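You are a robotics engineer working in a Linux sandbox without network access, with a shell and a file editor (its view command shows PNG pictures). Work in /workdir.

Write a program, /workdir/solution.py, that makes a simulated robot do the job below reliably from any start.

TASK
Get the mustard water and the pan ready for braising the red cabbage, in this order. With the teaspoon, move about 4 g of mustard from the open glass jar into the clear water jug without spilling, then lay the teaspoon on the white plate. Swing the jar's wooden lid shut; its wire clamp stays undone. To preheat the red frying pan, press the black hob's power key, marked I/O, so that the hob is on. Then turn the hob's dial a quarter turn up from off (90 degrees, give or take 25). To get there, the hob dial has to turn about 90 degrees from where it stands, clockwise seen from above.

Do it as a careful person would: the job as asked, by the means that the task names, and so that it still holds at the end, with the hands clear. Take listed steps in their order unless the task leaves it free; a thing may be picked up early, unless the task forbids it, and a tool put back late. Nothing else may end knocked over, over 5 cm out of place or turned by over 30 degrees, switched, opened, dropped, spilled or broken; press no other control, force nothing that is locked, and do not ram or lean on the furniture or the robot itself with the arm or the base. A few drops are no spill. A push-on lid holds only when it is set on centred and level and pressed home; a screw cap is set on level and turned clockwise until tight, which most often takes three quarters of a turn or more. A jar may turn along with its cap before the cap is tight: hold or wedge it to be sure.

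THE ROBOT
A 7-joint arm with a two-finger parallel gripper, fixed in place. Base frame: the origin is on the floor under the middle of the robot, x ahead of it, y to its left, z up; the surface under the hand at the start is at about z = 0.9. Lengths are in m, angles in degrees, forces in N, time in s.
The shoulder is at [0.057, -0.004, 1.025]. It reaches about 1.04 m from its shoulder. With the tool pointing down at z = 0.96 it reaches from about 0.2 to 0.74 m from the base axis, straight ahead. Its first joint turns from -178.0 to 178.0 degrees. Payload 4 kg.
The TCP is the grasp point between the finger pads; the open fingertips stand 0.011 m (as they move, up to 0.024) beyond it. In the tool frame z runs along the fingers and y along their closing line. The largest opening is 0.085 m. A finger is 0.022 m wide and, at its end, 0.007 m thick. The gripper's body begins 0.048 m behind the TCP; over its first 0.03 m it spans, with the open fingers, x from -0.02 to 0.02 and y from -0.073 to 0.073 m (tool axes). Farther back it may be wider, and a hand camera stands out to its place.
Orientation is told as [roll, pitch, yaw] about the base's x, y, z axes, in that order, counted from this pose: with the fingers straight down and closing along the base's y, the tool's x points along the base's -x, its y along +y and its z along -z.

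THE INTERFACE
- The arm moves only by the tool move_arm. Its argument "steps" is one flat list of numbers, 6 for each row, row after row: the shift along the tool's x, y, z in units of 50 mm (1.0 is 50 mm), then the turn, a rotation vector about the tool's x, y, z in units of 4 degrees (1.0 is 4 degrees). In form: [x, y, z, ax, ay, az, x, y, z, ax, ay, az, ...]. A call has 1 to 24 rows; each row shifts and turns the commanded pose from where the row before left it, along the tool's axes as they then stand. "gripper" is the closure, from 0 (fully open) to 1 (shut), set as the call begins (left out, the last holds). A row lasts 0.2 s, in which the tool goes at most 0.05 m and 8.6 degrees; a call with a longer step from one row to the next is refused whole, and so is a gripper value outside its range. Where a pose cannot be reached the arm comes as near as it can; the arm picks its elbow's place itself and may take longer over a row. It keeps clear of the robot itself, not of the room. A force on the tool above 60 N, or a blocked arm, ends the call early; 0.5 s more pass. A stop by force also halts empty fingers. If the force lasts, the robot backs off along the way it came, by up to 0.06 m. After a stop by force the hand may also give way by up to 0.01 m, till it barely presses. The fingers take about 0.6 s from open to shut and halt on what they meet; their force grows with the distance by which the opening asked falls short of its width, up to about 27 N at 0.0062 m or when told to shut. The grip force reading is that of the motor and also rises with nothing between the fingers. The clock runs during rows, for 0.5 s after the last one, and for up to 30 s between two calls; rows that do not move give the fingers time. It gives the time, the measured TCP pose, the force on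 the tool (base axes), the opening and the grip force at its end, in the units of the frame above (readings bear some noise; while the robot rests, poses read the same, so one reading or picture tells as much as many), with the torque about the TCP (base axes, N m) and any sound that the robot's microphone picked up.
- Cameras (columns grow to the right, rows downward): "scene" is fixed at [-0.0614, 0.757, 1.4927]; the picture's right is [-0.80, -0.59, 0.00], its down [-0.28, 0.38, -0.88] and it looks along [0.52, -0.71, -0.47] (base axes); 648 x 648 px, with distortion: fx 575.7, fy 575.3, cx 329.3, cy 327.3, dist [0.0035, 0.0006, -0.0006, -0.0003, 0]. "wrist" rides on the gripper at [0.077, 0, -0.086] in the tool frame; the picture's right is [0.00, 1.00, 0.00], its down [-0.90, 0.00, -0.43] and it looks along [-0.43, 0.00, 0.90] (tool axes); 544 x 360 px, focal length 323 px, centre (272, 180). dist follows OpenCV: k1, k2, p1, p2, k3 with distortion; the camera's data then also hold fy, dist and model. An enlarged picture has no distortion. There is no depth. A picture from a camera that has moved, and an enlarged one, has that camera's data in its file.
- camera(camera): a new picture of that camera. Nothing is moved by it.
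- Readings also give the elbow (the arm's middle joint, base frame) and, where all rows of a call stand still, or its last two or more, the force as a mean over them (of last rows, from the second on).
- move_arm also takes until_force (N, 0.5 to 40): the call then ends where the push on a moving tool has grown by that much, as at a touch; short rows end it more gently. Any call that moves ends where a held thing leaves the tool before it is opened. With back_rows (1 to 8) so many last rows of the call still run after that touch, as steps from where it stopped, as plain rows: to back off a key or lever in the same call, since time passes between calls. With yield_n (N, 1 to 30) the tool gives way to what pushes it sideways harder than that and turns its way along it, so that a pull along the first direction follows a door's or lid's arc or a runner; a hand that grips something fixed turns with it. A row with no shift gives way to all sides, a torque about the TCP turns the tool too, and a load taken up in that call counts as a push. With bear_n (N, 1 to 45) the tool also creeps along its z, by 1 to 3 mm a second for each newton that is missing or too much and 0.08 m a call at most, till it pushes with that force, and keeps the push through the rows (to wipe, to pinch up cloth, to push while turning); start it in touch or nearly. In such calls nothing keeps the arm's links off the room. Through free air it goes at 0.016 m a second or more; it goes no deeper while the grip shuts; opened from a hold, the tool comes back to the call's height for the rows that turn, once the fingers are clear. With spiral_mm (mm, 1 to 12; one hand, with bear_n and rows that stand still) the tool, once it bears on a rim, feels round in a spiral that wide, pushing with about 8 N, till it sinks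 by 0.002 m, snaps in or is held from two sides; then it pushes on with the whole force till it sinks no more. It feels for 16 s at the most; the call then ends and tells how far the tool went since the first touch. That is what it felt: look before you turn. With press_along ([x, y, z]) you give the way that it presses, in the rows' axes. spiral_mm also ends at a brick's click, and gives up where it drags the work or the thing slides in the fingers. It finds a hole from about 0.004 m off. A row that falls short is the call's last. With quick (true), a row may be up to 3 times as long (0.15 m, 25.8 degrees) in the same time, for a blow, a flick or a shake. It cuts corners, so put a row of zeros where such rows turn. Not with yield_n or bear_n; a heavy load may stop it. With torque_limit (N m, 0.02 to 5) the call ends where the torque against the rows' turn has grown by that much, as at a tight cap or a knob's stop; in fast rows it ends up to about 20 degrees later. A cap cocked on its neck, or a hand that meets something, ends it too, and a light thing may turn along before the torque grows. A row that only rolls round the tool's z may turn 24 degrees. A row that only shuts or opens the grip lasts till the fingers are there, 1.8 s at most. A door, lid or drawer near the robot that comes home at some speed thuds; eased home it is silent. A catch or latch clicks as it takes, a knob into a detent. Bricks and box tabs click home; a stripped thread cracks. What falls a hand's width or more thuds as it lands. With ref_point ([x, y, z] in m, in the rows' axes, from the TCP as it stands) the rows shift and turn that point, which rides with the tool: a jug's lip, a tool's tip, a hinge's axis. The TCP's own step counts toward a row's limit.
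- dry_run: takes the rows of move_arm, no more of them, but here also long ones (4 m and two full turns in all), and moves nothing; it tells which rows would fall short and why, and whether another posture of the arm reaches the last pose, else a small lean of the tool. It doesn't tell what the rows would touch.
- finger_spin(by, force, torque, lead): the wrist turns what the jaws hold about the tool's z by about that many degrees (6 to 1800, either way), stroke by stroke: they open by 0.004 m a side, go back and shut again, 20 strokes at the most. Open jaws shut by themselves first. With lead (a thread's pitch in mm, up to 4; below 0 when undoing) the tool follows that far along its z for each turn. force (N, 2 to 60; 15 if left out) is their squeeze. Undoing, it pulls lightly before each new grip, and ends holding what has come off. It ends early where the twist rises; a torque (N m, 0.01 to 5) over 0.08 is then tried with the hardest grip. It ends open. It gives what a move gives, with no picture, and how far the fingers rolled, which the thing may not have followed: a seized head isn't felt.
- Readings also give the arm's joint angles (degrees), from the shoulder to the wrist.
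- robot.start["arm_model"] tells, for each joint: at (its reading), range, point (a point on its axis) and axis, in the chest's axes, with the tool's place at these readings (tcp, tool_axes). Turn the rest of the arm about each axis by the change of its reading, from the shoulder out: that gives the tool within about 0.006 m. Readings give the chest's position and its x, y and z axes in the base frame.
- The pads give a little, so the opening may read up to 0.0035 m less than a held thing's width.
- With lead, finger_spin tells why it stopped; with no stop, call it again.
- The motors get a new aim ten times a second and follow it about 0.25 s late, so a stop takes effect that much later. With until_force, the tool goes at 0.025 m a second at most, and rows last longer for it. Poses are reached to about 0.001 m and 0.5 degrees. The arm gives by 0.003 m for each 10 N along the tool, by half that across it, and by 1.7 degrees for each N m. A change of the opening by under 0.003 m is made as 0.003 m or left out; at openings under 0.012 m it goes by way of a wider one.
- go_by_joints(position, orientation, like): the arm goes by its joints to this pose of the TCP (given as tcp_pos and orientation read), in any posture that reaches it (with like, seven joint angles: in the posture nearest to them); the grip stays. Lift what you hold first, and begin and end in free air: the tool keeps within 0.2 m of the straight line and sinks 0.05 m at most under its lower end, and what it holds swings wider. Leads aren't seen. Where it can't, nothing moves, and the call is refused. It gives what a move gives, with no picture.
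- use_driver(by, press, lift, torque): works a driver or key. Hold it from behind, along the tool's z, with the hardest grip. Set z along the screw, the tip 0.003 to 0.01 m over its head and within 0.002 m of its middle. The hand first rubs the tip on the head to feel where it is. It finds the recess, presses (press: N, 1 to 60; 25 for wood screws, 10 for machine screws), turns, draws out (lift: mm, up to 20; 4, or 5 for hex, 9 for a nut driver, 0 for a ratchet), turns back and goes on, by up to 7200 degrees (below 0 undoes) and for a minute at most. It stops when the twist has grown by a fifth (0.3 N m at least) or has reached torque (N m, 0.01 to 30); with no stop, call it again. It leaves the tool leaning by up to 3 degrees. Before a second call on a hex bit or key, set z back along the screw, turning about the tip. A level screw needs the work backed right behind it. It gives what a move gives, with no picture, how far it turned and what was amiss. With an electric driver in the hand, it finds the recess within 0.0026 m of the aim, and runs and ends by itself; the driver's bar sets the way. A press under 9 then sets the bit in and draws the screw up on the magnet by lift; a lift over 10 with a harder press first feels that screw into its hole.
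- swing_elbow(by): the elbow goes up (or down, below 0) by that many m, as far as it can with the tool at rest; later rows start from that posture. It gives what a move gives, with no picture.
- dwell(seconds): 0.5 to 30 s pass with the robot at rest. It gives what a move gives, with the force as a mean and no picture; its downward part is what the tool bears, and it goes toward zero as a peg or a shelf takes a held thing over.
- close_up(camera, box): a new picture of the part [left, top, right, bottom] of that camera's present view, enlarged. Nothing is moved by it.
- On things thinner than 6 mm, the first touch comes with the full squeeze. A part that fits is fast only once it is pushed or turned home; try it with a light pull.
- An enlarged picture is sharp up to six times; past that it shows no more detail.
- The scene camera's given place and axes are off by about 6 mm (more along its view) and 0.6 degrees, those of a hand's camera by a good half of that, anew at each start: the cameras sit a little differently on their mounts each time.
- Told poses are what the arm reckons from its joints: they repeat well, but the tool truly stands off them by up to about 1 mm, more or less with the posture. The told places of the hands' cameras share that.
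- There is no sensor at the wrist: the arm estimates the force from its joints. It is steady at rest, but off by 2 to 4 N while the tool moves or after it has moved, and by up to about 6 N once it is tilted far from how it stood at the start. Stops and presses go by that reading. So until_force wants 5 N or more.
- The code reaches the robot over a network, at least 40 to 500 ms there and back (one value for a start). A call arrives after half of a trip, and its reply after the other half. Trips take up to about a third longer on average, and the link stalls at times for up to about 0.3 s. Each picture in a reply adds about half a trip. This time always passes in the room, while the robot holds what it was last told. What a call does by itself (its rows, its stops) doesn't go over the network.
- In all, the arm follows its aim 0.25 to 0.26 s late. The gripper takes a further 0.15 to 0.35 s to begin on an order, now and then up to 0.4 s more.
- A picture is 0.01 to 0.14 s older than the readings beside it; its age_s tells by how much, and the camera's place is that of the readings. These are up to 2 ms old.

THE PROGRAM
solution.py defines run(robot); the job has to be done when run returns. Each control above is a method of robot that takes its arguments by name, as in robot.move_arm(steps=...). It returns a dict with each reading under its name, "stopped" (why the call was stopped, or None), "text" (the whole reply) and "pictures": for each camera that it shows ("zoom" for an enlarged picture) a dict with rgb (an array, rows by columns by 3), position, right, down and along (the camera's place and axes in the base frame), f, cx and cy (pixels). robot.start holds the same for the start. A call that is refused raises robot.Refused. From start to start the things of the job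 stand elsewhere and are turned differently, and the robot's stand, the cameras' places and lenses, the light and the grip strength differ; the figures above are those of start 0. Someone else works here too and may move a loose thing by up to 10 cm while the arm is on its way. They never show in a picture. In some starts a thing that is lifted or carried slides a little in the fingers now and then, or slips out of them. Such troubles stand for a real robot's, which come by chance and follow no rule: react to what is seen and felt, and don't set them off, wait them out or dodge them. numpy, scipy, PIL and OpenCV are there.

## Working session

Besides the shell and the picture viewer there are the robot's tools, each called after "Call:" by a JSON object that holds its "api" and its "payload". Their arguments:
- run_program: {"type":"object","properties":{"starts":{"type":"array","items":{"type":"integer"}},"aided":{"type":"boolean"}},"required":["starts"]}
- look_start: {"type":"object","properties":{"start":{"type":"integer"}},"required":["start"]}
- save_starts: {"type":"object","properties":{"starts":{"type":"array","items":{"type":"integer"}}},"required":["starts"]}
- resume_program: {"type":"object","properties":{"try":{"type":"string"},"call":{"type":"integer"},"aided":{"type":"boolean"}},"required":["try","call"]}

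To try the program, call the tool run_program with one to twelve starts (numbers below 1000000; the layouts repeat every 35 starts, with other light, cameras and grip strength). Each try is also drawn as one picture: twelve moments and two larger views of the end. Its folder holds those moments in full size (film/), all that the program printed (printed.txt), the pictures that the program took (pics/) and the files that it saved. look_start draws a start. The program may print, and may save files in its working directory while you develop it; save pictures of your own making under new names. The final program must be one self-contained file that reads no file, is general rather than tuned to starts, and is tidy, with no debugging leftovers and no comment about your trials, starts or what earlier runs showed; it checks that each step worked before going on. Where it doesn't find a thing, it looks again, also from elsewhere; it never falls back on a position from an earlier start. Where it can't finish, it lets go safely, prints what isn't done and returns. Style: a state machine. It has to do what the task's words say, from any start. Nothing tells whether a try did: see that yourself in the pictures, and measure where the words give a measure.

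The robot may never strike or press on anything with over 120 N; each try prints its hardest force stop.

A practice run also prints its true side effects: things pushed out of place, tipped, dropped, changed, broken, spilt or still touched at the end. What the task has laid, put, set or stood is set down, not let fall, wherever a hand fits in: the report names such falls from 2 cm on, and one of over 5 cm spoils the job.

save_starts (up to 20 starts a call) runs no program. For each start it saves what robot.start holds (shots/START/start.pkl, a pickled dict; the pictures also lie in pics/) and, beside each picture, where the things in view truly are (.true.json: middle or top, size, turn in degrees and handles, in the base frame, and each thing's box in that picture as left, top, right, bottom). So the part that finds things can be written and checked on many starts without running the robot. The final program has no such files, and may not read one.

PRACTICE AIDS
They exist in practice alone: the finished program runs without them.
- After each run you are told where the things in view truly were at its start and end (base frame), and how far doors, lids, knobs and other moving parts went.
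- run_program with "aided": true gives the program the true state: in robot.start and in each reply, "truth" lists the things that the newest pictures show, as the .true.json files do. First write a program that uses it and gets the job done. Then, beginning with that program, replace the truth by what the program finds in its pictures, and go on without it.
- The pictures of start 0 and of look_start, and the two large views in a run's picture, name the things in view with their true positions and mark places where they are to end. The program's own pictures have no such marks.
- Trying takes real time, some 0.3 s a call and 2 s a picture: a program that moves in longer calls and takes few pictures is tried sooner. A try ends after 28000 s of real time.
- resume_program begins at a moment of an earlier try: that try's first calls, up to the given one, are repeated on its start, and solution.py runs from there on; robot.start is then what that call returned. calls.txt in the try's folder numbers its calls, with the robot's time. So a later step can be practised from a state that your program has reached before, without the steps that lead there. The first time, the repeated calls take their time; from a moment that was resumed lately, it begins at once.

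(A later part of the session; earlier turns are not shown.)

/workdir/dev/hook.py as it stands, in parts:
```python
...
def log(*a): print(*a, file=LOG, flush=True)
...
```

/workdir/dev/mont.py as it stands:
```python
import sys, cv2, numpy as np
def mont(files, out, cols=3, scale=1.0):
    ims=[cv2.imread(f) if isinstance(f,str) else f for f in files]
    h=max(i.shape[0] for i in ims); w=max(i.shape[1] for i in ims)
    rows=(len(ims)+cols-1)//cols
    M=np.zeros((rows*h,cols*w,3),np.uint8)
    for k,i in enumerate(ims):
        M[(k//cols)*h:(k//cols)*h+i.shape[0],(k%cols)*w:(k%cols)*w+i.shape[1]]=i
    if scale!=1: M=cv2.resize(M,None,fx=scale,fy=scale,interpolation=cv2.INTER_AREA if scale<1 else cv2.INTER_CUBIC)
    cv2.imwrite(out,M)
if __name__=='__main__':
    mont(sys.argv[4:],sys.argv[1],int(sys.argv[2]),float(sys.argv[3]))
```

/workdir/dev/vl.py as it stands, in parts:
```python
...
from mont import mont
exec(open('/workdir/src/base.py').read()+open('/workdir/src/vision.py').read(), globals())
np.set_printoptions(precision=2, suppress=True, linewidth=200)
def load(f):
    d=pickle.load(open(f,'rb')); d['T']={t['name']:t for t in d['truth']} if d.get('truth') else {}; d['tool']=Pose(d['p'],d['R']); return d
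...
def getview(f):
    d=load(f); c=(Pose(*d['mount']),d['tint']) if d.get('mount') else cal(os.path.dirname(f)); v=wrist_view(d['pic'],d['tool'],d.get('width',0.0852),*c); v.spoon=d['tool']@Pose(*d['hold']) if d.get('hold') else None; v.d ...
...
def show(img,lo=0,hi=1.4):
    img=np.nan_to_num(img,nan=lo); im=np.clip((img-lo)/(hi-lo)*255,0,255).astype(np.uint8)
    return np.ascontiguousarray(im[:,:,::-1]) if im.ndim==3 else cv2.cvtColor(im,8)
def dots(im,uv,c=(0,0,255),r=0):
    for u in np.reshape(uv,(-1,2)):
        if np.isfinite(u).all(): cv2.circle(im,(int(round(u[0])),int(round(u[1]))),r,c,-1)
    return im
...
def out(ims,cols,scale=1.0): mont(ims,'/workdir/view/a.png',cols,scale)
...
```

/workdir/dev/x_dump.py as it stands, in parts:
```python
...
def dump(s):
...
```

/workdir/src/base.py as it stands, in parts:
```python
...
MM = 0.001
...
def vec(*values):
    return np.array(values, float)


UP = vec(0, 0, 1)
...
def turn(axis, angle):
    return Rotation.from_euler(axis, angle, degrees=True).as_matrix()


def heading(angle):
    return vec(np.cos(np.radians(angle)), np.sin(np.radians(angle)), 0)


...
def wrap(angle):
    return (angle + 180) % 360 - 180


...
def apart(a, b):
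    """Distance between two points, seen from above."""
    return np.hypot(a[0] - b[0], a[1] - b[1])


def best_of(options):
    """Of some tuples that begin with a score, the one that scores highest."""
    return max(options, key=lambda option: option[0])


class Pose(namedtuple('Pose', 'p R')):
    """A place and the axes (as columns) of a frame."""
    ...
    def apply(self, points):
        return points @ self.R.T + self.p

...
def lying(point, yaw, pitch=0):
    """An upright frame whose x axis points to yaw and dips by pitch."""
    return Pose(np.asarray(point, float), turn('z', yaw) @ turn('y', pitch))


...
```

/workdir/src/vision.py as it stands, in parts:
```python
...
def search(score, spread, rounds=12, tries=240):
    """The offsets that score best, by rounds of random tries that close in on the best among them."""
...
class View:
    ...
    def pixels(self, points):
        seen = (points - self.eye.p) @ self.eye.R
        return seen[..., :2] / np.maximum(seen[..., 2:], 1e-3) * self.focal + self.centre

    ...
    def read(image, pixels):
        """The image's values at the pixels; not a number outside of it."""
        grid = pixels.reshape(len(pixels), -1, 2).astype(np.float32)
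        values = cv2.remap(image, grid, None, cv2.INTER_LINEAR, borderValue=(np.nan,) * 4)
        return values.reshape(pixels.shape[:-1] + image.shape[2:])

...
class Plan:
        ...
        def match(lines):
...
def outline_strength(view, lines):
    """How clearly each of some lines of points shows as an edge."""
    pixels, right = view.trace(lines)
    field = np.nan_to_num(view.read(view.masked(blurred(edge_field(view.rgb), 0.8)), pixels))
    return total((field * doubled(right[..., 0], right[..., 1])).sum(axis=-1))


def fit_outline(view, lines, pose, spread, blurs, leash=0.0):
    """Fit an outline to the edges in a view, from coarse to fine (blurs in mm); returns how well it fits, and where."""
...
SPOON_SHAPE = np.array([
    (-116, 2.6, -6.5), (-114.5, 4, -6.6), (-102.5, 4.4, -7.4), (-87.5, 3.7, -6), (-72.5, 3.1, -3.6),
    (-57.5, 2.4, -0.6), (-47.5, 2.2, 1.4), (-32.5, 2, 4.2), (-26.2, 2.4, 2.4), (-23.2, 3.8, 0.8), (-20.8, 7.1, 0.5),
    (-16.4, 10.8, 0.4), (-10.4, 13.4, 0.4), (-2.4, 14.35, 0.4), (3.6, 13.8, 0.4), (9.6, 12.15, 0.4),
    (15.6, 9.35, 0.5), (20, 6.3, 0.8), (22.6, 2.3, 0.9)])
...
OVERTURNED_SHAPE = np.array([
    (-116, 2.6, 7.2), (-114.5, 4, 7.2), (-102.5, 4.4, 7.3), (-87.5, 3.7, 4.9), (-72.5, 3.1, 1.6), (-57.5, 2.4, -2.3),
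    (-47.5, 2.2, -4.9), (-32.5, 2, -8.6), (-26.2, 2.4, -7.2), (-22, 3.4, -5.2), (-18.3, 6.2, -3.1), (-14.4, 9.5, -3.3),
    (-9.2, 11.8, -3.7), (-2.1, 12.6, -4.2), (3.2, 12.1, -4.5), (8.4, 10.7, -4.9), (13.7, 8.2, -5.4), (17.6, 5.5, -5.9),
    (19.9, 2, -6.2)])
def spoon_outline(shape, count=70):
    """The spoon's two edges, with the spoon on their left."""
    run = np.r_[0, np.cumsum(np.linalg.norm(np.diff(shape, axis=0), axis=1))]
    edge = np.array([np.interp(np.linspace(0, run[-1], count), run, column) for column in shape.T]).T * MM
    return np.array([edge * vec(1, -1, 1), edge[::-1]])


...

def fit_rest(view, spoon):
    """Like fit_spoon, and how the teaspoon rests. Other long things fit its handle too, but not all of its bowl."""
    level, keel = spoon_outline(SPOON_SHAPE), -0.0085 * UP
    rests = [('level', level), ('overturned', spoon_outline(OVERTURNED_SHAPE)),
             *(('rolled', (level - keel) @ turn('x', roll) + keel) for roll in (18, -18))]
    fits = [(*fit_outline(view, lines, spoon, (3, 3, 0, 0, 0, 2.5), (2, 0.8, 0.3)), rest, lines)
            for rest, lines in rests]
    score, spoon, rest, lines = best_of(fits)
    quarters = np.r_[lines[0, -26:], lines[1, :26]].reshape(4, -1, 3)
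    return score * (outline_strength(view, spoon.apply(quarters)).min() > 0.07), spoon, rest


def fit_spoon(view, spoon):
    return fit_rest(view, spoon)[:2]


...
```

```bash
cd /workdir/dev && sed -i 's/yaw=t\[.yaw.\]+(180 if tilt>90 else 0)/yaw=t["yaw"]/; s/^sel=.*/sel=[r for r in rows if r[4]>=90]/' t102.py && time python t102.py | sort -k2,2n -k3,3n
```

```text
044_start735/20_turn_spoon     155 -0.19 level q 0.05 0.45 0.43 0.41 0.42 0.42 0.31
044_start735/23_turn_spoon     155 -0.19 r-    q 0.03 0.40 0.36 0.38 0.41 0.35 0.32
044_start735/71_turn_spoon     155 -0.19 r+    q 0.05 0.36 0.35 0.43 0.41 0.34 0.30
044_start735/22_take_spoon     155 0.13 r-    q 0.10 0.44 0.39 0.42 0.45 0.41 0.39
044_start735/25_take_spoon     155 0.13 r-    q 0.04 0.35 0.39 0.42 0.45 0.42 0.40
044_start735/33_take_spoon     155 0.13 r-    q 0.05 0.37 0.38 0.40 0.45 0.43 0.38
044_start735/48_take_spoon     155 0.13 r-    q 0.05 0.37 0.39 0.40 0.45 0.43 0.39
044_start735/55_take_spoon     155 0.13 r-    q 0.04 0.36 0.37 0.40 0.46 0.44 0.40
044_start735/63_take_spoon     155 0.13 r-    q 0.04 0.36 0.39 0.40 0.44 0.41 0.40
044_start735/70_take_spoon     155 0.13 r-    q 0.10 0.45 0.40 0.43 0.46 0.44 0.42
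044_start735/19_take_spoon     155 0.14 o+    q 0.19 0.37 0.38 0.41 0.34 0.42 0.38
044_start735/51_take_spoon     155 0.14 r-    q 0.04 0.36 0.37 0.38 0.44 0.43 0.38
044_start735/74_turn_spoon     176 -0.20 over  q 0.14 0.36 0.43 0.39 0.39 0.41 0.40
044_start735/76_take_spoon     176 0.13 r+    q 0.24 0.43 0.44 0.45 0.43 0.37 0.40
044_start735/80_take_spoon     176 0.13 r-    q 0.20 0.37 0.39 0.40 0.40 0.33 0.35
041_start26/19_take_spoon      176 0.14 over  q 0.21 0.35 0.42 0.41 0.41 0.37 0.36
044_start735/73_take_spoon     176 0.14 r+    q 0.23 0.40 0.42 0.43 0.40 0.34 0.39
041_start26/20_take_spoon      176 0.57 over  q 0.22 0.32 0.44 0.28 0.29 0.35 0.33
044_start735/77_take_spoon     176 0.57 over  q 0.40 0.34 0.42 0.28 0.31 0.38 0.35
044_start735/81_take_spoon     176 0.57 over  q 0.38 0.35 0.44 0.31 0.34 0.39 0.38
041_start26/17_turn_spoon      177 -0.19 over  q 0.31 0.38 0.45 0.39 0.43 0.43 0.38
041_start26/16_take_spoon      177 0.13 over  q 0.26 0.39 0.48 0.39 0.43 0.43 0.39
real	0m32.092s
user	0m31.243s
sys	0m0.701s
```

```bash
cd /workdir/dev && cat > t103.py <<'E'
from vl import *
import re
rows=pickle.load(open('rests.pkl','rb'))
level, over = spoon_outline(SPOON_SHAPE), spoon_outline(OVERTURNED_SHAPE)
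def rolled(lines,roll,z): keel=z*UP; return (lines-keel)@turn('x',roll)+keel
rests=[('level',level),('over',over),('r+',rolled(level,18,-0.0085)),('r-',rolled(level,-18,-0.0085))]
cases=[]
for f,rest,sc,along,tilt in rows:
    L=open(os.path.dirname(f)+'/log.txt').read().split('\n'); name=os.path.basename(f)[:-4]
    i=[k for k,l in enumerate(L) if l.startswith('  pic '+name)][0]
    # the guess: the last spot or fit before
    for l in L[i::-1]:
        m=re.match(r'  (spot_spoon|fit_spoon) \S+ \[([^\]]*)\] (\S+)',l)
        if m: g=lying(vec(*map(float,m.group(2).split())),float(m.group(3))); break
    if 'check_plate' in f: continue
    d=load(f); t=d['T'].get('teaspoon')
    true=t is not None and apart(vec(*t['centre'])+0.0475*heading(t['yaw']),g.p)<0.012 and abs(wrap(t['yaw']-g.yaw))<12
    cases.append((f,g,true,tilt,along))
sel=[c for c in cases if not c[2] or c[3]>=10]+[c for c in cases if c[2] and c[3]<10][::8]
res=[]
for f,g,true,tilt,along in sel:
    v=getview(f)
    fits=[(*fit_outline(v,lines,g,(3,3,0,0,0,2.5),(2,0.8,0.3)),n,lines) for n,lines in rests]
    s,p,n,lines=best_of(fits)
    res.append((f,true,tilt,along,s,tuple(p),n,lines,tuple(g)))
pickle.dump(res,open('t103.pkl','wb'))
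print(len(res))
E
time python t103.py
cat > t104.py <<'E'
from vl import *
res=pickle.load(open('t103.pkl','rb'))
ims=[]
for f,true,tilt,along,s,p,n,lines,g in res:
    v=getview(f); p=Pose(*p)
    q=np.r_[lines[0,-26:],lines[1,:26]].reshape(4,-1,3)
    q0=outline_strength(v,p.apply(q)).min()
    q1=np.max([outline_strength(v,p.apply(q*vec(1,k,1))) for k in (0.8,0.9,1.0)],axis=0).min()
    q2=np.max([outline_strength(v,p.apply(q*vec(k,k,1))) for k in (0.8,0.9,1.0)],axis=0).min()
    print('T' if true else 'F','%3d'%tilt,f[14:-4].ljust(30),'%5.2f'%along,n.ljust(5),'%.2f'%s,'q %5.2f %5.2f %5.2f'%(q0,q1,q2))
    if true and tilt==155 and len(ims)<6 or (not true and s>0.2 and len(ims)<0):
        ims.append(dots(show(v.rgb),v.pixels(p.apply(lines))))
out(ims,3,0.9)
E
python t104.py | sort -k1,1 -k2,2n
```

```text
121
F   0 027_start7/12_turn_spoon       -0.16 level 0.44 q  0.29  0.29  0.44
F   0 035_start387/12_turn_spoon     -0.18 over  0.30 q  0.00  0.00  0.00
F   0 039_start26/09_cand             0.13 r+    0.29 q  0.00  0.01  0.02
F   0 039_start26/11_cand             0.11 over  0.19 q -0.02 -0.02 -0.02
F   0 039_start26/13_cand             0.20 over  0.20 q -0.01 -0.00 -0.01
F   0 039_start26/19_cand             0.47 over  0.30 q  0.07  0.13  0.07
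F   0 039_start26/22_cand             0.21 over  0.20 q -0.01 -0.01 -0.01
F   0 039_start26/25_cand             0.16 over  0.20 q  0.04  0.04  0.04
F   0 039_start26/28_cand             0.25 r+    0.23 q  0.23  0.25  0.23
F   0 039_start26/32_cand             0.42 over  0.27 q  0.11  0.11  0.11
F   0 039_start26/34_cand             0.23 r+    0.33 q -0.01 -0.00 -0.01
F   0 039_start26/38_cand             0.42 over  0.28 q  0.09  0.11  0.09
F   0 039_start26/42_cand             0.05 level 0.21 q -0.00  0.00  0.00
F   0 039_start436/11_cand           -0.01 over  0.19 q -0.03 -0.02 -0.03
F   0 039_start436/14_cand            0.15 r+    0.30 q -0.00  0.01  0.01
F   0 039_start436/18_cand            0.41 over  0.31 q  0.11  0.11  0.11
F   0 039_start436/22_cand            0.41 over  0.31 q  0.12  0.12  0.12
F   0 039_start436/26_cand            0.17 over  0.20 q -0.01 -0.01 -0.01
F   0 039_start436/29_cand            0.16 level 0.37 q -0.06 -0.04 -0.06
F   0 039_start436/31_cand           -0.04 over  0.19 q -0.04 -0.02 -0.03
F   0 039_start436/35_cand           -0.12 over  0.37 q -0.11 -0.10 -0.11
F   0 039_start436/37_cand            0.20 r+    0.32 q -0.00 -0.00 -0.00
F   0 039_start436/41_cand            0.41 over  0.30 q  0.11  0.11  0.11
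F   0 039_start436/44_cand            0.16 r+    0.20 q -0.02 -0.00 -0.00
F   0 039_start62/10_cand             0.22 over  0.19 q -0.02 -0.00 -0.01
F   0 039_start62/14_cand             0.21 over  0.20 q -0.01 -0.01 -0.01
F   0 039_start62/17_cand             0.17 over  0.20 q  0.03  0.03  0.03
F   0 039_start62/21_cand             0.43 over  0.25 q  0.07  0.07  0.07
F   0 039_start62/23_cand             0.25 over  0.30 q  0.05  0.14  0.10
F   0 039_start62/27_cand            -0.21 r-    0.34 q -0.03 -0.02 -0.02
F   0 039_start62/29_cand             0.12 over  0.41 q  0.04  0.13  0.14
F   0 039_start62/32_cand             0.17 r+    0.27 q  0.02  0.10  0.05
F   0 039_start62/36_cand            -0.42 level 0.14 q  0.00  0.00  0.00
F   0 040_start22/12_turn_spoon      -0.16 r-    0.32 q  0.00  0.00  0.00
F   0 040_start26/12_take_spoon       0.15 r+    0.30 q  0.01  0.07  0.03
F   0 040_start26/21_take_spoon       0.13 r+    0.29 q  0.01  0.07  0.04
F   0 043_start712/13_take_spoon      0.12 r+    0.30 q -0.05 -0.05  0.06
F   0 043_start712/23_take_spoon      0.13 r+    0.30 q -0.05 -0.05 -0.02
F   0 044_start712/13_take_spoon      0.11 r+    0.30 q -0.02 -0.02  0.10
F   1 030_start150/12_turn_spoon     -0.17 r+    0.00 q  0.00  0.00  0.00
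F   4 044_start741/15_turn_spoon      0.67 r+    0.18 q  0.00  0.00  0.00
F   5 044_start712/27_take_spoon      0.11 level 0.45 q  0.43  0.43  0.47
F   5 044_start712/30_take_spoon      0.10 level 0.43 q  0.43  0.43  0.48
F  18 030_start111/12_turn_spoon     -0.15 r+    0.00 q -0.00 -0.00 -0.00
F  18 040_start27/15_turn_spoon       0.69 r-    0.00 q -0.00 -0.00 -0.00
F  18 044_start740/12_turn_spoon     -0.19 r+    0.05 q -0.00 -0.00 -0.00
F 155 044_start735/36_take_spoon      0.39 r-    0.30 q -0.19 -0.19 -0.13
F 155 044_start735/66_take_spoon      0.39 r-    0.31 q -0.20 -0.19 -0.16
T   0 025_start14/14_take_spoon       0.13 level 0.41 q  0.43  0.43  0.43
T   0 027_start12/11_take_spoon       0.13 level 0.40 q  0.34  0.34  0.34
T   0 027_start16/11_take_spoon       0.15 level 0.49 q  0.24  0.24  0.29
T   0 027_start18/11_take_spoon       0.13 level 0.53 q  0.33  0.38  0.38
T   0 027_start8/23_take_spoon        0.57 level 0.53 q  0.43  0.43  0.43
T   0 028_start37/13_turn_spoon      -0.17 level 0.50 q  0.03  0.05  0.03
T   0 028_start44/17_turn_spoon      -0.16 level 0.57 q  0.52  0.52  0.52
T   0 030_start105/12_turn_spoon     -0.17 level 0.56 q  0.31  0.31  0.31
T   0 030_start106/15_take_spoon      0.57 level 0.51 q  0.39  0.39  0.39
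T   0 030_start110/15_take_spoon      0.59 level 0.52 q  0.42  0.43  0.42
T   0 030_start119/11_take_spoon      0.15 level 0.49 q  0.40  0.40  0.40
T   0 030_start150/11_take_spoon      0.15 level 0.48 q  0.43  0.43  0.43
T   0 035_start351/12_turn_spoon     -0.19 level 0.64 q  0.43  0.43  0.43
T   0 035_start387/15_take_spoon      0.17 level 0.44 q  0.30  0.30  0.38
T   0 035_start465/14_take_spoon      0.15 level 0.46 q  0.42  0.42  0.42
T   0 036_start465/11_take_spoon      0.15 level 0.45 q  0.38  0.38  0.38
T   0 040_start22/11_take_spoon       0.13 level 0.38 q  0.44  0.44  0.46
T   0 040_start27/12_turn_spoon       0.69 level 0.48 q  0.24  0.24  0.24
T   0 041_start27/12_turn_spoon       0.69 level 0.51 q  0.33  0.33  0.33
T   0 041_start97/15_take_spoon       0.58 level 0.52 q  0.49  0.49  0.49
T   0 043_start712/26_turn_spoon     -0.18 level 0.62 q  0.58  0.58  0.58
T   0 043_start717/18_take_spoon      0.59 level 0.44 q  0.48  0.48  0.48
T   0 043_start721/12_take_spoon      0.58 level 0.50 q  0.45  0.45  0.45
T   0 043_start728/15_take_spoon      0.58 level 0.39 q  0.29  0.29  0.29
T   0 044_start735/12_turn_spoon     -0.19 level 0.55 q  0.39  0.39  0.40
T   0 044_start736/15_take_spoon      0.57 level 0.46 q  0.40  0.40  0.40
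T   0 044_start739/15_take_spoon      0.58 level 0.48 q  0.38  0.38  0.38
T   0 044_start742/15_take_spoon      0.58 level 0.53 q  0.45  0.45  0.45
T   0 044_start745/15_take_spoon      0.56 level 0.42 q  0.37  0.37  0.43
T   5 027_start19/22_take_spoon       0.14 level 0.41 q  0.19  0.19  0.28
T   5 027_start7/15_take_spoon        0.57 level 0.49 q  0.35  0.35  0.35
T   5 044_start741/14_take_spoon      0.13 level 0.49 q  0.37  0.44  0.44
T  13 040_start27/14_take_spoon       0.15 r+    0.60 q  0.44  0.44  0.44
T  13 044_start741/21_take_spoon      0.13 r+    0.61 q  0.48  0.48  0.48
T  13 044_start741/22_turn_spoon     -0.18 r+    0.59 q  0.55  0.55  0.55
T  18 025_start14/11_take_spoon       0.14 r-    0.50 q  0.52  0.52  0.52
T  18 025_start14/12_take_spoon       0.59 r-    0.51 q  0.36  0.36  0.36
T  18 026_start19/11_take_spoon       0.14 r-    0.52 q  0.45  0.45  0.45
T  18 026_start19/12_take_spoon       0.56 r-    0.50 q  0.58  0.58  0.58
T  18 027_start10/15_take_spoon       0.14 r-    0.47 q  0.56  0.56  0.56
T  18 027_start10/16_turn_spoon      -0.16 r-    0.50 q  0.57  0.57  0.57
T  18 027_start19/19_take_spoon       0.14 r-    0.46 q  0.60  0.60  0.60
T  18 027_start19/20_turn_spoon      -0.17 r-    0.46 q  0.46  0.46  0.46
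T  18 030_start111/15_take_spoon      0.13 r-    0.50 q  0.33  0.33  0.33
T  18 030_start111/16_turn_spoon      0.68 r-    0.50 q  0.31  0.31  0.31
T  18 040_start27/18_take_spoon       0.13 r-    0.45 q  0.24  0.24  0.24
T  18 040_start27/19_turn_spoon      -0.18 r-    0.54 q  0.19  0.19  0.19
T  18 044_start739/19_take_spoon      0.14 r-    0.56 q  0.33  0.33  0.43
T  18 044_start739/20_turn_spoon     -0.15 r-    0.53 q  0.47  0.47  0.47
T  18 044_start740/15_take_spoon      0.15 r-    0.42 q  0.29  0.29  0.29
T  18 044_start740/16_turn_spoon     -0.19 r-    0.52 q  0.33  0.33  0.33
T 155 044_start735/19_take_spoon      0.14 r-    0.44 q  0.06  0.06  0.08
T 155 044_start735/20_turn_spoon     -0.19 level 0.45 q  0.05  0.07  0.11
T 155 044_start735/22_take_spoon      0.13 r-    0.45 q  0.10  0.10  0.10
T 155 044_start735/23_turn_spoon     -0.19 r-    0.41 q  0.03  0.03  0.16
T 155 044_start735/25_take_spoon      0.13 r-    0.45 q  0.04  0.04  0.12
T 155 044_start735/33_take_spoon      0.13 r-    0.45 q  0.05  0.05  0.09
T 155 044_start735/48_take_spoon      0.13 r-    0.45 q  0.05  0.05  0.08
T 155 044_start735/51_take_spoon      0.14 r-    0.44 q  0.04  0.04  0.09
T 155 044_start735/55_take_spoon      0.13 r-    0.46 q  0.04  0.04  0.12
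T 155 044_start735/63_take_spoon      0.13 r-    0.44 q  0.04  0.04  0.08
T 155 044_start735/70_take_spoon      0.13 r-    0.46 q  0.10  0.10  0.10
T 155 044_start735/71_turn_spoon     -0.19 r+    0.43 q  0.05  0.07  0.10
T 176 041_start26/19_take_spoon       0.14 over  0.42 q  0.21  0.54  0.56
T 176 041_start26/20_take_spoon       0.57 over  0.44 q  0.22  0.40  0.32
T 176 044_start735/73_take_spoon      0.14 r+    0.43 q  0.23  0.23  0.23
T 176 044_start735/74_turn_spoon     -0.20 over  0.43 q  0.14  0.33  0.49
T 176 044_start735/76_take_spoon      0.13 r+    0.45 q  0.24  0.24  0.24
T 176 044_start735/77_take_spoon      0.57 over  0.42 q  0.40  0.43  0.43
T 176 044_start735/80_take_spoon      0.13 r-    0.40 q  0.20  0.20  0.20
T 176 044_start735/81_take_spoon      0.57 over  0.44 q  0.39  0.52  0.46
T 177 041_start26/16_take_spoon       0.13 over  0.48 q  0.26  0.40  0.45
T 177 041_start26/17_turn_spoon      -0.19 over  0.45 q  0.31  0.48  0.36
real	1m42.987s
user	1m38.658s
sys	0m1.539s
```

View /workdir/view/a.png

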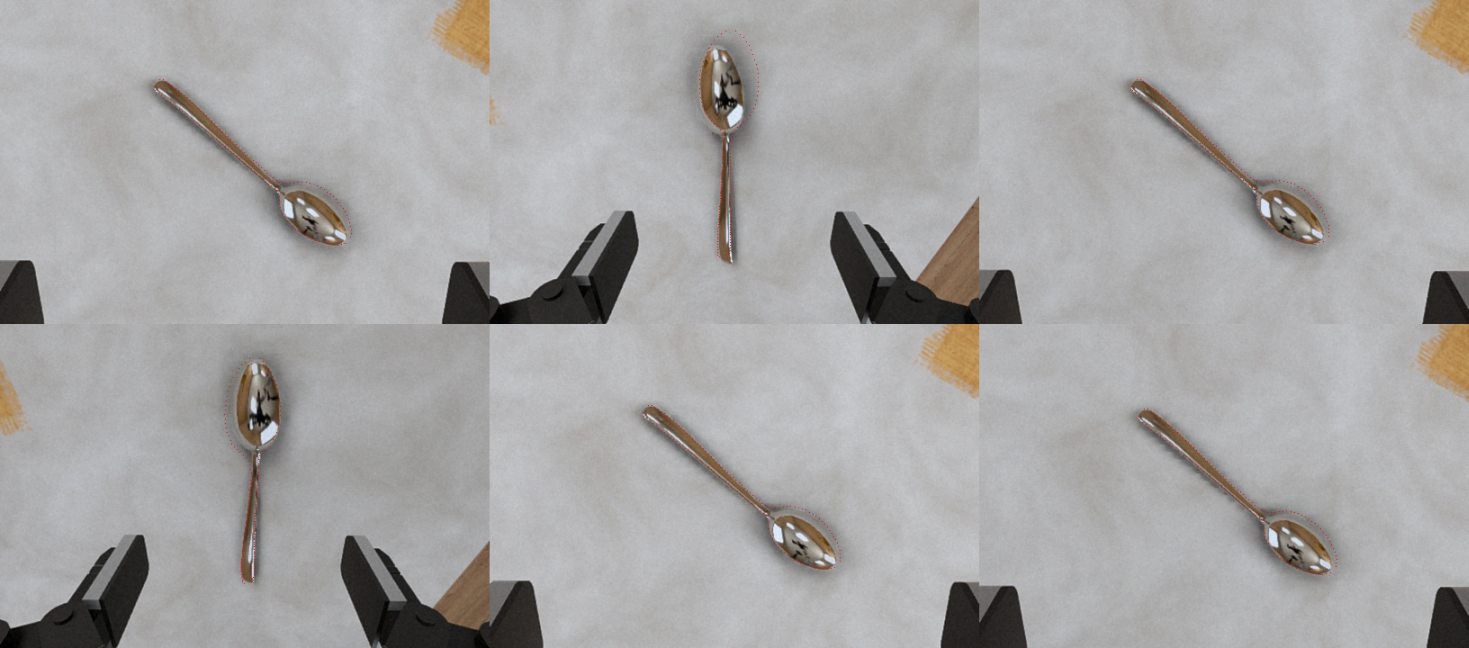

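```bash
cd /workdir/dev && cat > t105.py <<'E'
from vl import *
res=[r for r in pickle.load(open('t103.pkl','rb')) if r[1] and r[2]==155]
res=[r for r in res if re.search('/(19|20|71|25)_',r[0])] if (re:=__import__('re')) else 0
V=[(getview(r[0]),Pose(*r[5])) for r in res]
def model(roll,shift,ky):
    S=OVERTURNED_SHAPE.copy(); L=spoon_outline(S); w=np.clip((L[...,0]+0.026)/0.008,0,1)
    L[...,1]=L[...,1]*(1+(ky-1)*w)+shift*MM*w
    k=-0.004*UP
    return (L-k)@turn('x',roll)+k
for roll in (25,-25):
  for shift in (-3,-1.5,0,1.5,3):
    for ky in (1,0.9):
        lines=model(roll,shift,ky); o=[]
        for v,p in V:
            s,P=fit_outline(v,lines,p,(3,3,0,0,0,2.5),(2,0.8,0.3)); q=np.r_[lines[0,-26:],lines[1,:26]].reshape(4,-1,3)
            o.append('%.2f/%.2f'%(s,outline_strength(v,P.apply(q)).min()))
        print(roll,shift,ky,*o,flush=True)
E
python t105.py
```

```text
25 -3 1 0.52/0.38 0.45/0.37 0.51/0.29 0.41/0.06
25 -3 0.9 0.53/0.35 0.46/0.13 0.53/0.42 0.45/0.31
25 -1.5 1 0.50/0.27 0.43/0.36 0.50/0.22 0.40/0.26
25 -1.5 0.9 0.50/0.14 0.43/-0.06 0.50/0.14 0.42/0.14
25 0 1 0.42/0.19 0.42/0.36 0.42/0.17 0.34/0.09
25 0 0.9 0.46/0.13 0.41/0.06 0.46/0.09 0.34/-0.02
25 1.5 1 0.43/0.04 0.41/0.31 0.42/-0.01 0.26/0.12
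25 1.5 0.9 0.41/0.03 0.36/0.05 0.35/0.31 0.28/0.03
25 3 1 0.39/0.06 0.37/0.25 0.41/0.03 0.28/0.05
25 3 0.9 0.34/0.36 0.35/-0.13 0.32/0.35 0.27/0.03
-25 -3 1 0.37/0.36 0.31/0.08 0.39/0.39 0.30/0.08
-25 -3 0.9 0.41/0.19 0.29/0.12 0.41/0.16 0.31/0.09
-25 -1.5 1 0.39/0.40 0.31/0.08 0.40/0.44 0.31/0.41
-25 -1.5 0.9 0.35/0.23 0.33/0.09 0.35/0.17 0.27/0.06
-25 0 1 0.38/0.42 0.31/0.12 0.40/0.48 0.30/0.30
-25 0 0.9 0.35/0.31 0.30/0.22 0.36/0.26 0.29/0.07
-25 1.5 1 0.40/0.51 0.29/0.14 0.42/0.52 0.33/0.15
-25 1.5 0.9 0.37/0.42 0.33/0.25 0.38/0.40 0.28/0.15
-25 3 1 0.43/0.49 0.33/0.20 0.45/0.50 0.32/0.11
-25 3 0.9 0.41/0.45 0.32/0.23 0.41/0.42 0.34/0.10
```

```bash
cd /workdir/dev && cat > t106.py <<'E'
exec(open('t105.py').read().split('def model')[0])
def model(roll,a,b,shift):
    L=spoon_outline(OVERTURNED_SHAPE); w=np.clip((L[...,0]+0.026)/0.008,0,1)
    L[...,1]=L[...,1]*(1+(np.array([[a],[b]])-1)*w)+shift*MM*w
    k=-0.004*UP
    return (L-k)@turn('x',roll)+k
for roll,a,b,shift in [(25,.9,.9,-4),(25,.9,.9,-5),(25,.95,.95,-4),(25,1.15,.7,0),(25,1.2,.6,0),(25,1.1,.75,-1.5),(25,1.05,.8,-2.5),(32,.95,.95,-3),(32,.95,.95,-4),(18,.9,.9,-4),(35,1,1,-3),(35,1,1,0),(45,1.1,1.1,0)]:
        lines=model(roll,a,b,shift); o=[]
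        for v,p in V:
            s,P=fit_outline(v,lines,p,(3,3,0,0,0,2.5),(2,0.8,0.3)); q=np.r_[lines[0,-26:],lines[1,:26]].reshape(4,-1,3)
            o.append('%.2f/%.2f'%(s,outline_strength(v,P.apply(q)).min()))
        print(roll,a,b,shift,*o,flush=True)
E
python t106.py
```

```text
25 0.9 0.9 -4 0.51/0.41 0.44/0.30 0.51/0.47 0.43/0.40
25 0.9 0.9 -5 0.48/0.47 0.42/0.33 0.49/0.50 0.41/0.38
25 0.95 0.95 -4 0.53/0.50 0.48/0.45 0.53/0.53 0.44/0.49
25 1.15 0.7 0 0.55/0.25 0.46/0.19 0.56/0.25 0.46/0.34
25 1.2 0.6 0 0.53/0.28 0.42/0.17 0.54/0.29 0.42/0.33
25 1.1 0.75 -1.5 0.55/0.36 0.47/0.31 0.55/0.36 0.46/0.44
25 1.05 0.8 -2.5 0.54/0.41 0.47/0.38 0.54/0.44 0.45/0.47
32 0.95 0.95 -3 0.50/0.15 0.39/0.00 0.51/0.14 0.41/0.27
32 0.95 0.95 -4 0.52/0.28 0.41/0.16 0.54/0.31 0.43/0.37
18 0.9 0.9 -4 0.49/0.48 0.40/0.45 0.49/0.48 0.41/0.42
35 1 1 -3 0.47/0.15 0.37/0.09 0.49/0.15 0.40/0.31
35 1 1 0 0.40/0.02 0.32/0.09 0.42/0.05 0.31/0.24
45 1.1 1.1 0 0.40/0.37 0.27/0.05 0.39/0.35 0.28/0.03
```

```bash
cd /workdir/dev && cat > t107.py <<'E'
from vl import *
res=pickle.load(open('t103.pkl','rb'))
def model(sg,a,b,shift):
    L=spoon_outline(OVERTURNED_SHAPE); w=np.clip((L[...,0]+0.026)/0.008,0,1)
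    L[...,1]=L[...,1]*(1+(np.array([[a],[b]])[::sg]-1)*w)+sg*shift*MM*w
    k=-0.004*UP
    return (L-k)@turn('x',25*sg)+k
Q=lambda v,P,lines: outline_strength(v,P.apply(np.r_[lines[0,-26:],lines[1,:26]].reshape(4,-1,3))).min()
for f,true,tilt,along,s,p,n,lines,g in res:
    v=getview(f); g=Pose(*g); o=[]
    for par in (1,1,-4),(1.1,.75,-1.5):
        b=best_of((*fit_outline(v,l,g,(3,3,0,0,0,2.5),(2,0.8,0.3)),l) for l in (model(1,*par),model(-1,*par)))
        o.append('%.2f/%5.2f%s'%(b[0],Q(v,b[1],b[2]),'*' if b[0]>s else ' '))
    print('T' if true else 'F','%3d'%tilt,f[14:-4].ljust(28),'%5.2f'%along,n.ljust(5),'%.2f/%5.2f'%(s,Q(v,Pose(*p),lines)),*o,flush=True)
E
time python t107.py | sort -k1,1 -k2,2n > t107.out; grep '\*' t107.out; echo; awk '$1=="T" && $4>0.4' t107.out
```

```text
F   0 039_start26/11_cand           0.11 over  0.19/-0.02 0.21/-0.01* 0.22/-0.01*
F   0 039_start26/13_cand           0.20 over  0.20/-0.01 0.21/ 0.00* 0.22/ 0.00*
F   0 039_start26/19_cand           0.47 over  0.30/ 0.07 0.34/ 0.13* 0.29/ 0.10 
F   0 039_start26/22_cand           0.21 over  0.20/-0.01 0.21/-0.00* 0.22/ 0.00*
F   0 039_start26/25_cand           0.16 over  0.20/ 0.04 0.24/ 0.11* 0.24/ 0.06*
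F   0 039_start26/32_cand           0.42 over  0.27/ 0.11 0.33/ 0.00* 0.26/ 0.02 
F   0 039_start26/42_cand           0.05 level 0.21/-0.00 0.14/ 0.01  0.23/-0.00*
F   0 039_start436/11_cand         -0.01 over  0.19/-0.03 0.20/-0.02* 0.21/-0.02*
F   0 039_start436/26_cand          0.17 over  0.20/-0.01 0.21/-0.00* 0.22/-0.01*
F   0 039_start436/31_cand         -0.04 over  0.19/-0.04 0.20/-0.03* 0.21/-0.02*
F   0 039_start436/35_cand         -0.12 over  0.37/-0.11 0.38/-0.06* 0.29/-0.00 
F   0 039_start436/41_cand          0.41 over  0.30/ 0.11 0.29/ 0.15  0.30/ 0.05*
F   0 039_start436/44_cand          0.16 r+    0.20/-0.02 0.22/-0.04* 0.23/ 0.00*
F   0 039_start62/10_cand           0.22 over  0.19/-0.02 0.21/-0.00* 0.22/-0.01*
F   0 039_start62/14_cand           0.21 over  0.20/-0.01 0.21/-0.00* 0.22/-0.01*
F   0 039_start62/17_cand           0.17 over  0.20/ 0.03 0.24/ 0.10* 0.22/ 0.07*
F   0 039_start62/21_cand           0.43 over  0.25/ 0.07 0.26/ 0.04* 0.26/-0.04*
F   0 039_start62/29_cand           0.12 over  0.41/ 0.04 0.40/ 0.11  0.42/ 0.13*
F   0 039_start62/32_cand           0.17 r+    0.27/ 0.02 0.25/ 0.37  0.27/ 0.36*
F   0 043_start712/23_take_spoon    0.13 r+    0.30/-0.05 0.22/ 0.01  0.41/-0.00*
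F   1 030_start150/12_turn_spoon   -0.17 r+    0.00/ 0.00 0.00/-0.00* 0.00/ 0.00*
F  18 040_start27/15_turn_spoon     0.69 r-    0.00/-0.00 0.00/ 0.00* 0.00/ 0.00*
F  18 044_start740/12_turn_spoon   -0.19 r+    0.05/-0.00 0.04/-0.00  0.07/ 0.00*
F 155 044_start735/36_take_spoon    0.39 r-    0.30/-0.19 0.31/-0.24* 0.32/-0.25*
F 155 044_start735/66_take_spoon    0.39 r-    0.31/-0.20 0.31/-0.26* 0.32/-0.26*
T 155 044_start735/19_take_spoon    0.14 r-    0.44/ 0.06 0.49/ 0.43* 0.55/ 0.36*
T 155 044_start735/20_turn_spoon   -0.19 level 0.45/ 0.05 0.45/ 0.31* 0.47/ 0.31*
T 155 044_start735/22_take_spoon    0.13 r-    0.45/ 0.10 0.52/ 0.33* 0.54/ 0.37*
T 155 044_start735/23_turn_spoon   -0.19 r-    0.41/ 0.03 0.38/ 0.09  0.45/ 0.47*
T 155 044_start735/25_take_spoon    0.13 r-    0.45/ 0.04 0.49/ 0.34* 0.55/ 0.36*
T 155 044_start735/33_take_spoon    0.13 r-    0.45/ 0.05 0.51/ 0.35* 0.56/ 0.39*
T 155 044_start735/48_take_spoon    0.13 r-    0.45/ 0.05 0.50/ 0.36* 0.56/ 0.38*
T 155 044_start735/51_take_spoon    0.14 r-    0.44/ 0.04 0.49/ 0.32* 0.54/ 0.37*
T 155 044_start735/55_take_spoon    0.13 r-    0.46/ 0.04 0.48/ 0.31* 0.55/ 0.40*
T 155 044_start735/63_take_spoon    0.13 r-    0.44/ 0.04 0.47/ 0.33* 0.53/ 0.33*
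T 155 044_start735/70_take_spoon    0.13 r-    0.46/ 0.10 0.51/ 0.41* 0.57/ 0.36*
T 155 044_start735/71_turn_spoon   -0.19 r+    0.43/ 0.05 0.39/ 0.23  0.46/ 0.44*
T 176 041_start26/19_take_spoon     0.14 over  0.42/ 0.21 0.47/ 0.41* 0.44/ 0.42*
T 176 044_start735/73_take_spoon    0.14 r+    0.43/ 0.23 0.49/ 0.47* 0.44/ 0.22*
T 176 044_start735/74_turn_spoon   -0.20 over  0.43/ 0.14 0.49/ 0.37* 0.40/ 0.30 
T 176 044_start735/76_take_spoon    0.13 r+    0.45/ 0.24 0.50/ 0.45* 0.45/ 0.42*
T 176 044_start735/77_take_spoon    0.57 over  0.42/ 0.40 0.43/ 0.40* 0.44/ 0.33*
T 176 044_start735/80_take_spoon    0.13 r-    0.40/ 0.20 0.46/ 0.42* 0.40/ 0.34*
T 176 044_start735/81_take_spoon    0.57 over  0.44/ 0.39 0.44/ 0.28  0.47/ 0.40*
T 177 041_start26/17_turn_spoon    -0.19 over  0.45/ 0.31 0.46/ 0.28* 0.45/ 0.42 

T   0 027_start8/23_take_spoon      0.57 level 0.53/ 0.43 0.41/ 0.10  0.41/ 0.08 
T   0 030_start106/15_take_spoon    0.57 level 0.51/ 0.39 0.39/ 0.12  0.39/ 0.08 
T   0 030_start110/15_take_spoon    0.59 level 0.52/ 0.42 0.37/-0.04  0.35/-0.08 
T   0 040_start27/12_turn_spoon     0.69 level 0.48/ 0.24 0.43/ 0.17  0.45/ 0.20 
T   0 041_start27/12_turn_spoon     0.69 level 0.51/ 0.33 0.45/ 0.16  0.41/ 0.18 
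T   0 041_start97/15_take_spoon     0.58 level 0.52/ 0.49 0.37/-0.02  0.35/ 0.33 
T   0 043_start717/18_take_spoon    0.59 level 0.44/ 0.48 0.26/ 0.09  0.22/ 0.16 
T   0 043_start721/12_take_spoon    0.58 level 0.50/ 0.45 0.42/ 0.21  0.39/ 0.03 
T   0 043_start728/15_take_spoon    0.58 level 0.39/ 0.29 0.30/ 0.01  0.30/ 0.05 
T   0 044_start736/15_take_spoon    0.57 level 0.46/ 0.40 0.33/-0.01  0.31/ 0.05 
T   0 044_start739/15_take_spoon    0.58 level 0.48/ 0.38 0.31/ 0.24  0.28/ 0.19 
T   0 044_start742/15_take_spoon    0.58 level 0.53/ 0.45 0.41/ 0.01  0.39/ 0.03 
T   0 044_start745/15_take_spoon    0.56 level 0.42/ 0.37 0.27/ 0.13  0.21/ 0.24 
T   5 027_start7/15_take_spoon      0.57 level 0.49/ 0.35 0.45/ 0.22  0.39/ 0.19 
T  18 025_start14/12_take_spoon     0.59 r-    0.51/ 0.36 0.40/ 0.19  0.38/ 0.21 
T  18 026_start19/12_take_spoon     0.56 r-    0.50/ 0.58 0.45/ 0.33  0.42/ 0.40 
T  18 030_start111/16_turn_spoon    0.68 r-    0.50/ 0.31 0.41/ 0.17  0.40/ 0.11 
T 176 041_start26/20_take_spoon     0.57 over  0.44/ 0.22 0.39/ 0.48  0.36/ 0.12 
T 176 044_start735/77_take_spoon    0.57 over  0.42/ 0.40 0.43/ 0.40* 0.44/ 0.33*
T 176 044_start735/81_take_spoon    0.57 over  0.44/ 0.39 0.44/ 0.28  0.47/ 0.40*
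real	1m47.118s
user	1m44.563s
sys	0m2.376s
```

```bash
cd /workdir && python - <<'E'
import glob,re
T=[];F=[]
for log in sorted(glob.glob('runs/0[34]*/log.txt')+glob.glob('runs/02[5-9]*/log.txt')):
    L=open(log).read().split('\n'); spot=None
    for i,l in enumerate(L):
        m=re.match(r'  spot_spoon (\S+)',l)
        if m: spot=float(m.group(1))
        m=re.match(r'  fit_spoon (\S+) \[([^\]]*)\].*err \[([^\]]*)\]',l)
        if m:
            e=max(abs(float(x)) for x in m.group(3).split()); (T if e<100 else F).append((float(m.group(1)),spot,e,log[5:-8],m.group(2)))
print(len(T),*sorted(t for t in T if t[0]>0)[:14],sep='\n'); print(len(F),*sorted(F)[-14:],sep='\n')
E
grep -B3 "pic \(29\|32\)_cand" runs/039_start62/log.txt | cut -c1-150;  grep -B2 "pic \(19\|32\|38\)_cand" runs/039_start26/log.txt | cut -c1-150
```

```text
230
(0.34, 0.48, 1.6, '041_start26', '0.451  0.3242 0.9096')
(0.35, 0.5, 0.4, '027_start17', '0.4214 0.4723 0.9096')
(0.36, 0.41, 0.4, '027_start17', '0.4655 0.5129 0.9096')
(0.37, 0.53, 1.3, '030_start150', '0.3683 0.5291 0.9096')
(0.38, 0.42, 0.8, '040_start22', '0.3058 0.4223 0.9096')
(0.38, 0.5, 0.8, '040_start22', '0.3774 0.3678 0.9096')
(0.38, 0.53, 0.3, '028_start37', '0.3276 0.4384 0.9096')
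(0.39, 0.5, 0.6, '044_start736', '0.3565 0.3983 0.9096')
(0.4, 0.4, 1.1, '039_start26', '0.2166 0.547  0.9096')
(0.4, 0.48, 0.8, '030_start110', '0.4555 0.3717 0.9096')
(0.4, 0.49, 0.8, '027_start15', '0.4316 0.4252 0.9096')
(0.4, 0.49, 1.3, '043_start712', '0.4072 0.1057 0.9096')
(0.4, 0.5, 0.7, '039_start436', '0.2305 0.3022 0.9096')
(0.4, 0.51, 0.5, '043_start720', '0.3221 0.3358 0.9096')
38
(0.28, 0.35, 921.0, '039_start26', ' 0.5504 -0.3751  0.9096')
(0.29, 0.38, 1105.3, '039_start26', ' 0.713  -0.5594  0.9096')
(0.3, 0.28, 661.9, '039_start62', ' 0.8253 -0.4475  0.9096')
(0.3, 0.31, 924.7, '039_start26', ' 0.5556 -0.3788  0.9096')
(0.3, 0.33, 675.2, '039_start436', ' 0.5505 -0.3737  0.9096')
(0.3, 0.33, 675.3, '039_start436', ' 0.5506 -0.3738  0.9096')
(0.3, 0.34, 858.1, '039_start436', ' 0.7057 -0.5566  0.9096')
(0.31, 0.34, 675.1, '039_start436', ' 0.5503 -0.3737  0.9096')
(0.32, 0.31, 862.7, '039_start436', ' 0.6979 -0.5613  0.9096')
(0.33, 0.35, 1110.0, '039_start26', ' 0.6957 -0.5641  0.9096')
(0.34, 0.25, 645.6, '039_start62', ' 0.7723 -0.4311  0.9096')
(0.39, 0.35, 697.6, '039_start436', ' 0.5508 -0.3961  0.9096')
(0.4, 0.34, 578.9, '039_start436', ' 0.6353 -0.2774  0.9096')
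(0.41, 0.24, 286.9, '039_start62', ' 0.6676 -0.0616  0.9096')
    move t 112.4 [0.5563, -0.0449, 1.1295] q [-6, 7, -1, 89, 0, 58, 0] w 0.0851 F [-0.5, 0.6, -1.1]  
  pic 28_cand 
  spot_spoon 0.24 [ 0.6315 -0.0576  0.9096] 12.0 err [ 250.8 -272.1] 165.0  (1.0s)
  pic 29_cand 0.18
--
    move t 120.5 [0.7119, -0.5388, 1.1088] q [-37, 49, 8, 33, -8, 53, 2] w 0.0851 F [-0.8, 3.1, -2.0]  
  pic 31_cand 
  spot_spoon 0.36 [ 0.7631 -0.622   0.9096] -114.0 err [ 382.4 -836.4] 39.0  (1.2s)
  pic 32_cand 0.18
  pic 18_cand 
  spot_spoon 0.31 [ 0.5616 -0.3727  0.9096] -84.0 err [ 345.5 -918.6] 147.0  (1.0s)
  pic 19_cand 0.18
--
  pic 31_cand 
  spot_spoon 0.35 [ 0.5561 -0.3749  0.9096] -84.0 err [ 340.  -920.8] 147.0  (1.1s)
  pic 32_cand 0.18
--
  pic 37_cand 
  spot_spoon 0.35 [ 0.5565 -0.3746  0.9096] -84.0 err [ 340.4 -920.5] 147.0  (1.1s)
  pic 38_cand 0.18
```

```bash
cd /workdir && cp -r src dev/src_044 && python - <<'E'
import pickle
d=pickle.load(open('runs/044_start712/45_carry.pkl','rb'))
for t in d['truth']:
    if t['name'] in('glass hob','red frying pan','silicone turner','hob dial'): print(t)
E
python - <<'E'
p='/workdir/src/vision.py'; s=open(p).read()
old=s[s.index('def fit_rest(view, spoon):'):s.index('def fit_spoon(view, spoon):')]
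new='''def resting_outlines():
    """The ways in which the teaspoon comes to rest, and its outline in each."""
    level, overturned = spoon_outline(SPOON_SHAPE), spoon_outline(OVERTURNED_SHAPE)
    rests = [('level', level), ('overturned', overturned)]
    for side in 1, -1:
        lopsided = overturned.copy()             # less shows of the side that an overturned bowl has rolled to
        x, y, _ = lopsided.T
        y -= side * np.interp(x, (-0.026, -0.018), (0, 1)) * (0.175 * np.abs(y) + 0.075 * side * y + 1.5 * MM)
        for rest, lines, roll, keel in ('rolled', level, 18, -0.0085 * UP), ('overturned', lopsided, 25, -0.004 * UP):
            rests.append((rest, (lines - keel) @ turn('x', side * roll) + keel))
    return rests


def fit_rest(view, spoon):
    """Like fit_spoon, and how the teaspoon rests. Other long things fit its handle too, but not all of its bowl."""
    fits = [(*fit_outline(view, lines, spoon, (3, 3, 0, 0, 0, 2.5), (2, 0.8, 0.3)), rest, lines)
            for rest, lines in resting_outlines()]
    score, spoon, rest, lines = best_of(fits)
    quarters = np.r_[lines[0, -26:], lines[1, :26]].reshape(4, -1, 3)
    return score * (outline_strength(view, spoon.apply(quarters)).min() > 0.07), spoon, rest


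'''
open(p,'w').write(s.replace(old,new))
E
cd dev && cat > t108.py <<'E'
from vl import *
def model(sg,a,b,shift):
    L=spoon_outline(OVERTURNED_SHAPE); w=np.clip((L[...,0]+0.026)/0.008,0,1)
    L[...,1]=L[...,1]*(1+(np.array([[a],[b]])[::sg]-1)*w)+sg*shift*MM*w
    k=-0.004*UP
    return (L-k)@turn('x',25*sg)+k
R=resting_outlines(); print([r[0] for r in R], np.abs(R[3][1]-model(1,1.1,.75,-1.5)).max(), np.abs(R[5][1]-model(-1,1.1,.75,-1.5)).max())
print((R[3][1]*1000).round(1)[:,::5])
E
python t108.py
```

```text
{'name': 'hob dial', 'centre': [0.587, -0.535, 0.965], 'handles': [[0.587, -0.535, 0.969]], 'moves': 'turns', 'axis': [0.0, 0.0, -1.0], 'pivot': [0.587, -0.535, 0.953], 'now': 0.0, 'shut_open': [0.0, 235.0]}
{'name': 'silicone turner', 'centre': [0.647, -0.215, 0.908], 'size': [0.325, 0.068, 0.016], 'yaw': -180.0, 'tilt': 0, 'foot_top_z': [0.9, 0.916], 'handles': [[0.575, -0.215, 0.908]]}
{'name': 'red frying pan', 'centre': [0.746, -0.539, 0.995], 'size': [0.447, 0.256, 0.086], 'yaw': -108.0, 'tilt': 0, 'foot_top_z': [0.952, 1.038], 'handles': [[0.701, -0.678, 1.024]]}
{'name': 'glass hob', 'centre': [0.735, -0.45, 0.926], 'size': [0.3, 0.37, 0.052], 'yaw': -90.0, 'tilt': 0, 'foot_top_z': [0.9, 0.952]}
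['level', 'overturned', 'rolled', 'overturned', 'rolled', 'overturned'] 1.734723475976807e-18 1.734723475976807e-18
[[[-116.     2.4    7.2]
  [-106.     0.9    8. ]
  [ -95.5    0.6    7. ]
  [ -85.1    0.3    5.1]
  [ -74.8   -0.3    2.9]
  [ -64.6   -1.     0.4]
  [ -54.4   -1.7   -2.2]
  [ -44.1   -2.7   -4.7]
  [ -33.9   -3.6   -7. ]
  [ -23.8   -4.    -4.4]
  [ -15.7   -9.4    1.2]
  [  -6.1  -13.4    2.4]
  [   4.4  -13.4    1.6]
  [  14.1   -9.9   -1. ]]

 [[  19.9   -0.9   -6. ]
  [  12.3    4.1   -7.3]
  [   2.3    6.7   -7.6]
  [  -8.2    6.8   -6.9]
  [ -17.3    3.8   -4.8]
  [ -25.7    1.    -7.7]
  [ -35.9    0.3   -8.3]
  [ -46.2    1.5   -6. ]
  [ -56.4    2.8   -3.7]
  [ -66.6    4.3   -1.5]
  [ -76.9    5.7    0.6]
  [ -87.2    7.1    2.4]
  [ -97.6    8.2    3.8]
  [-108.1    8.6    4.4]]]
```

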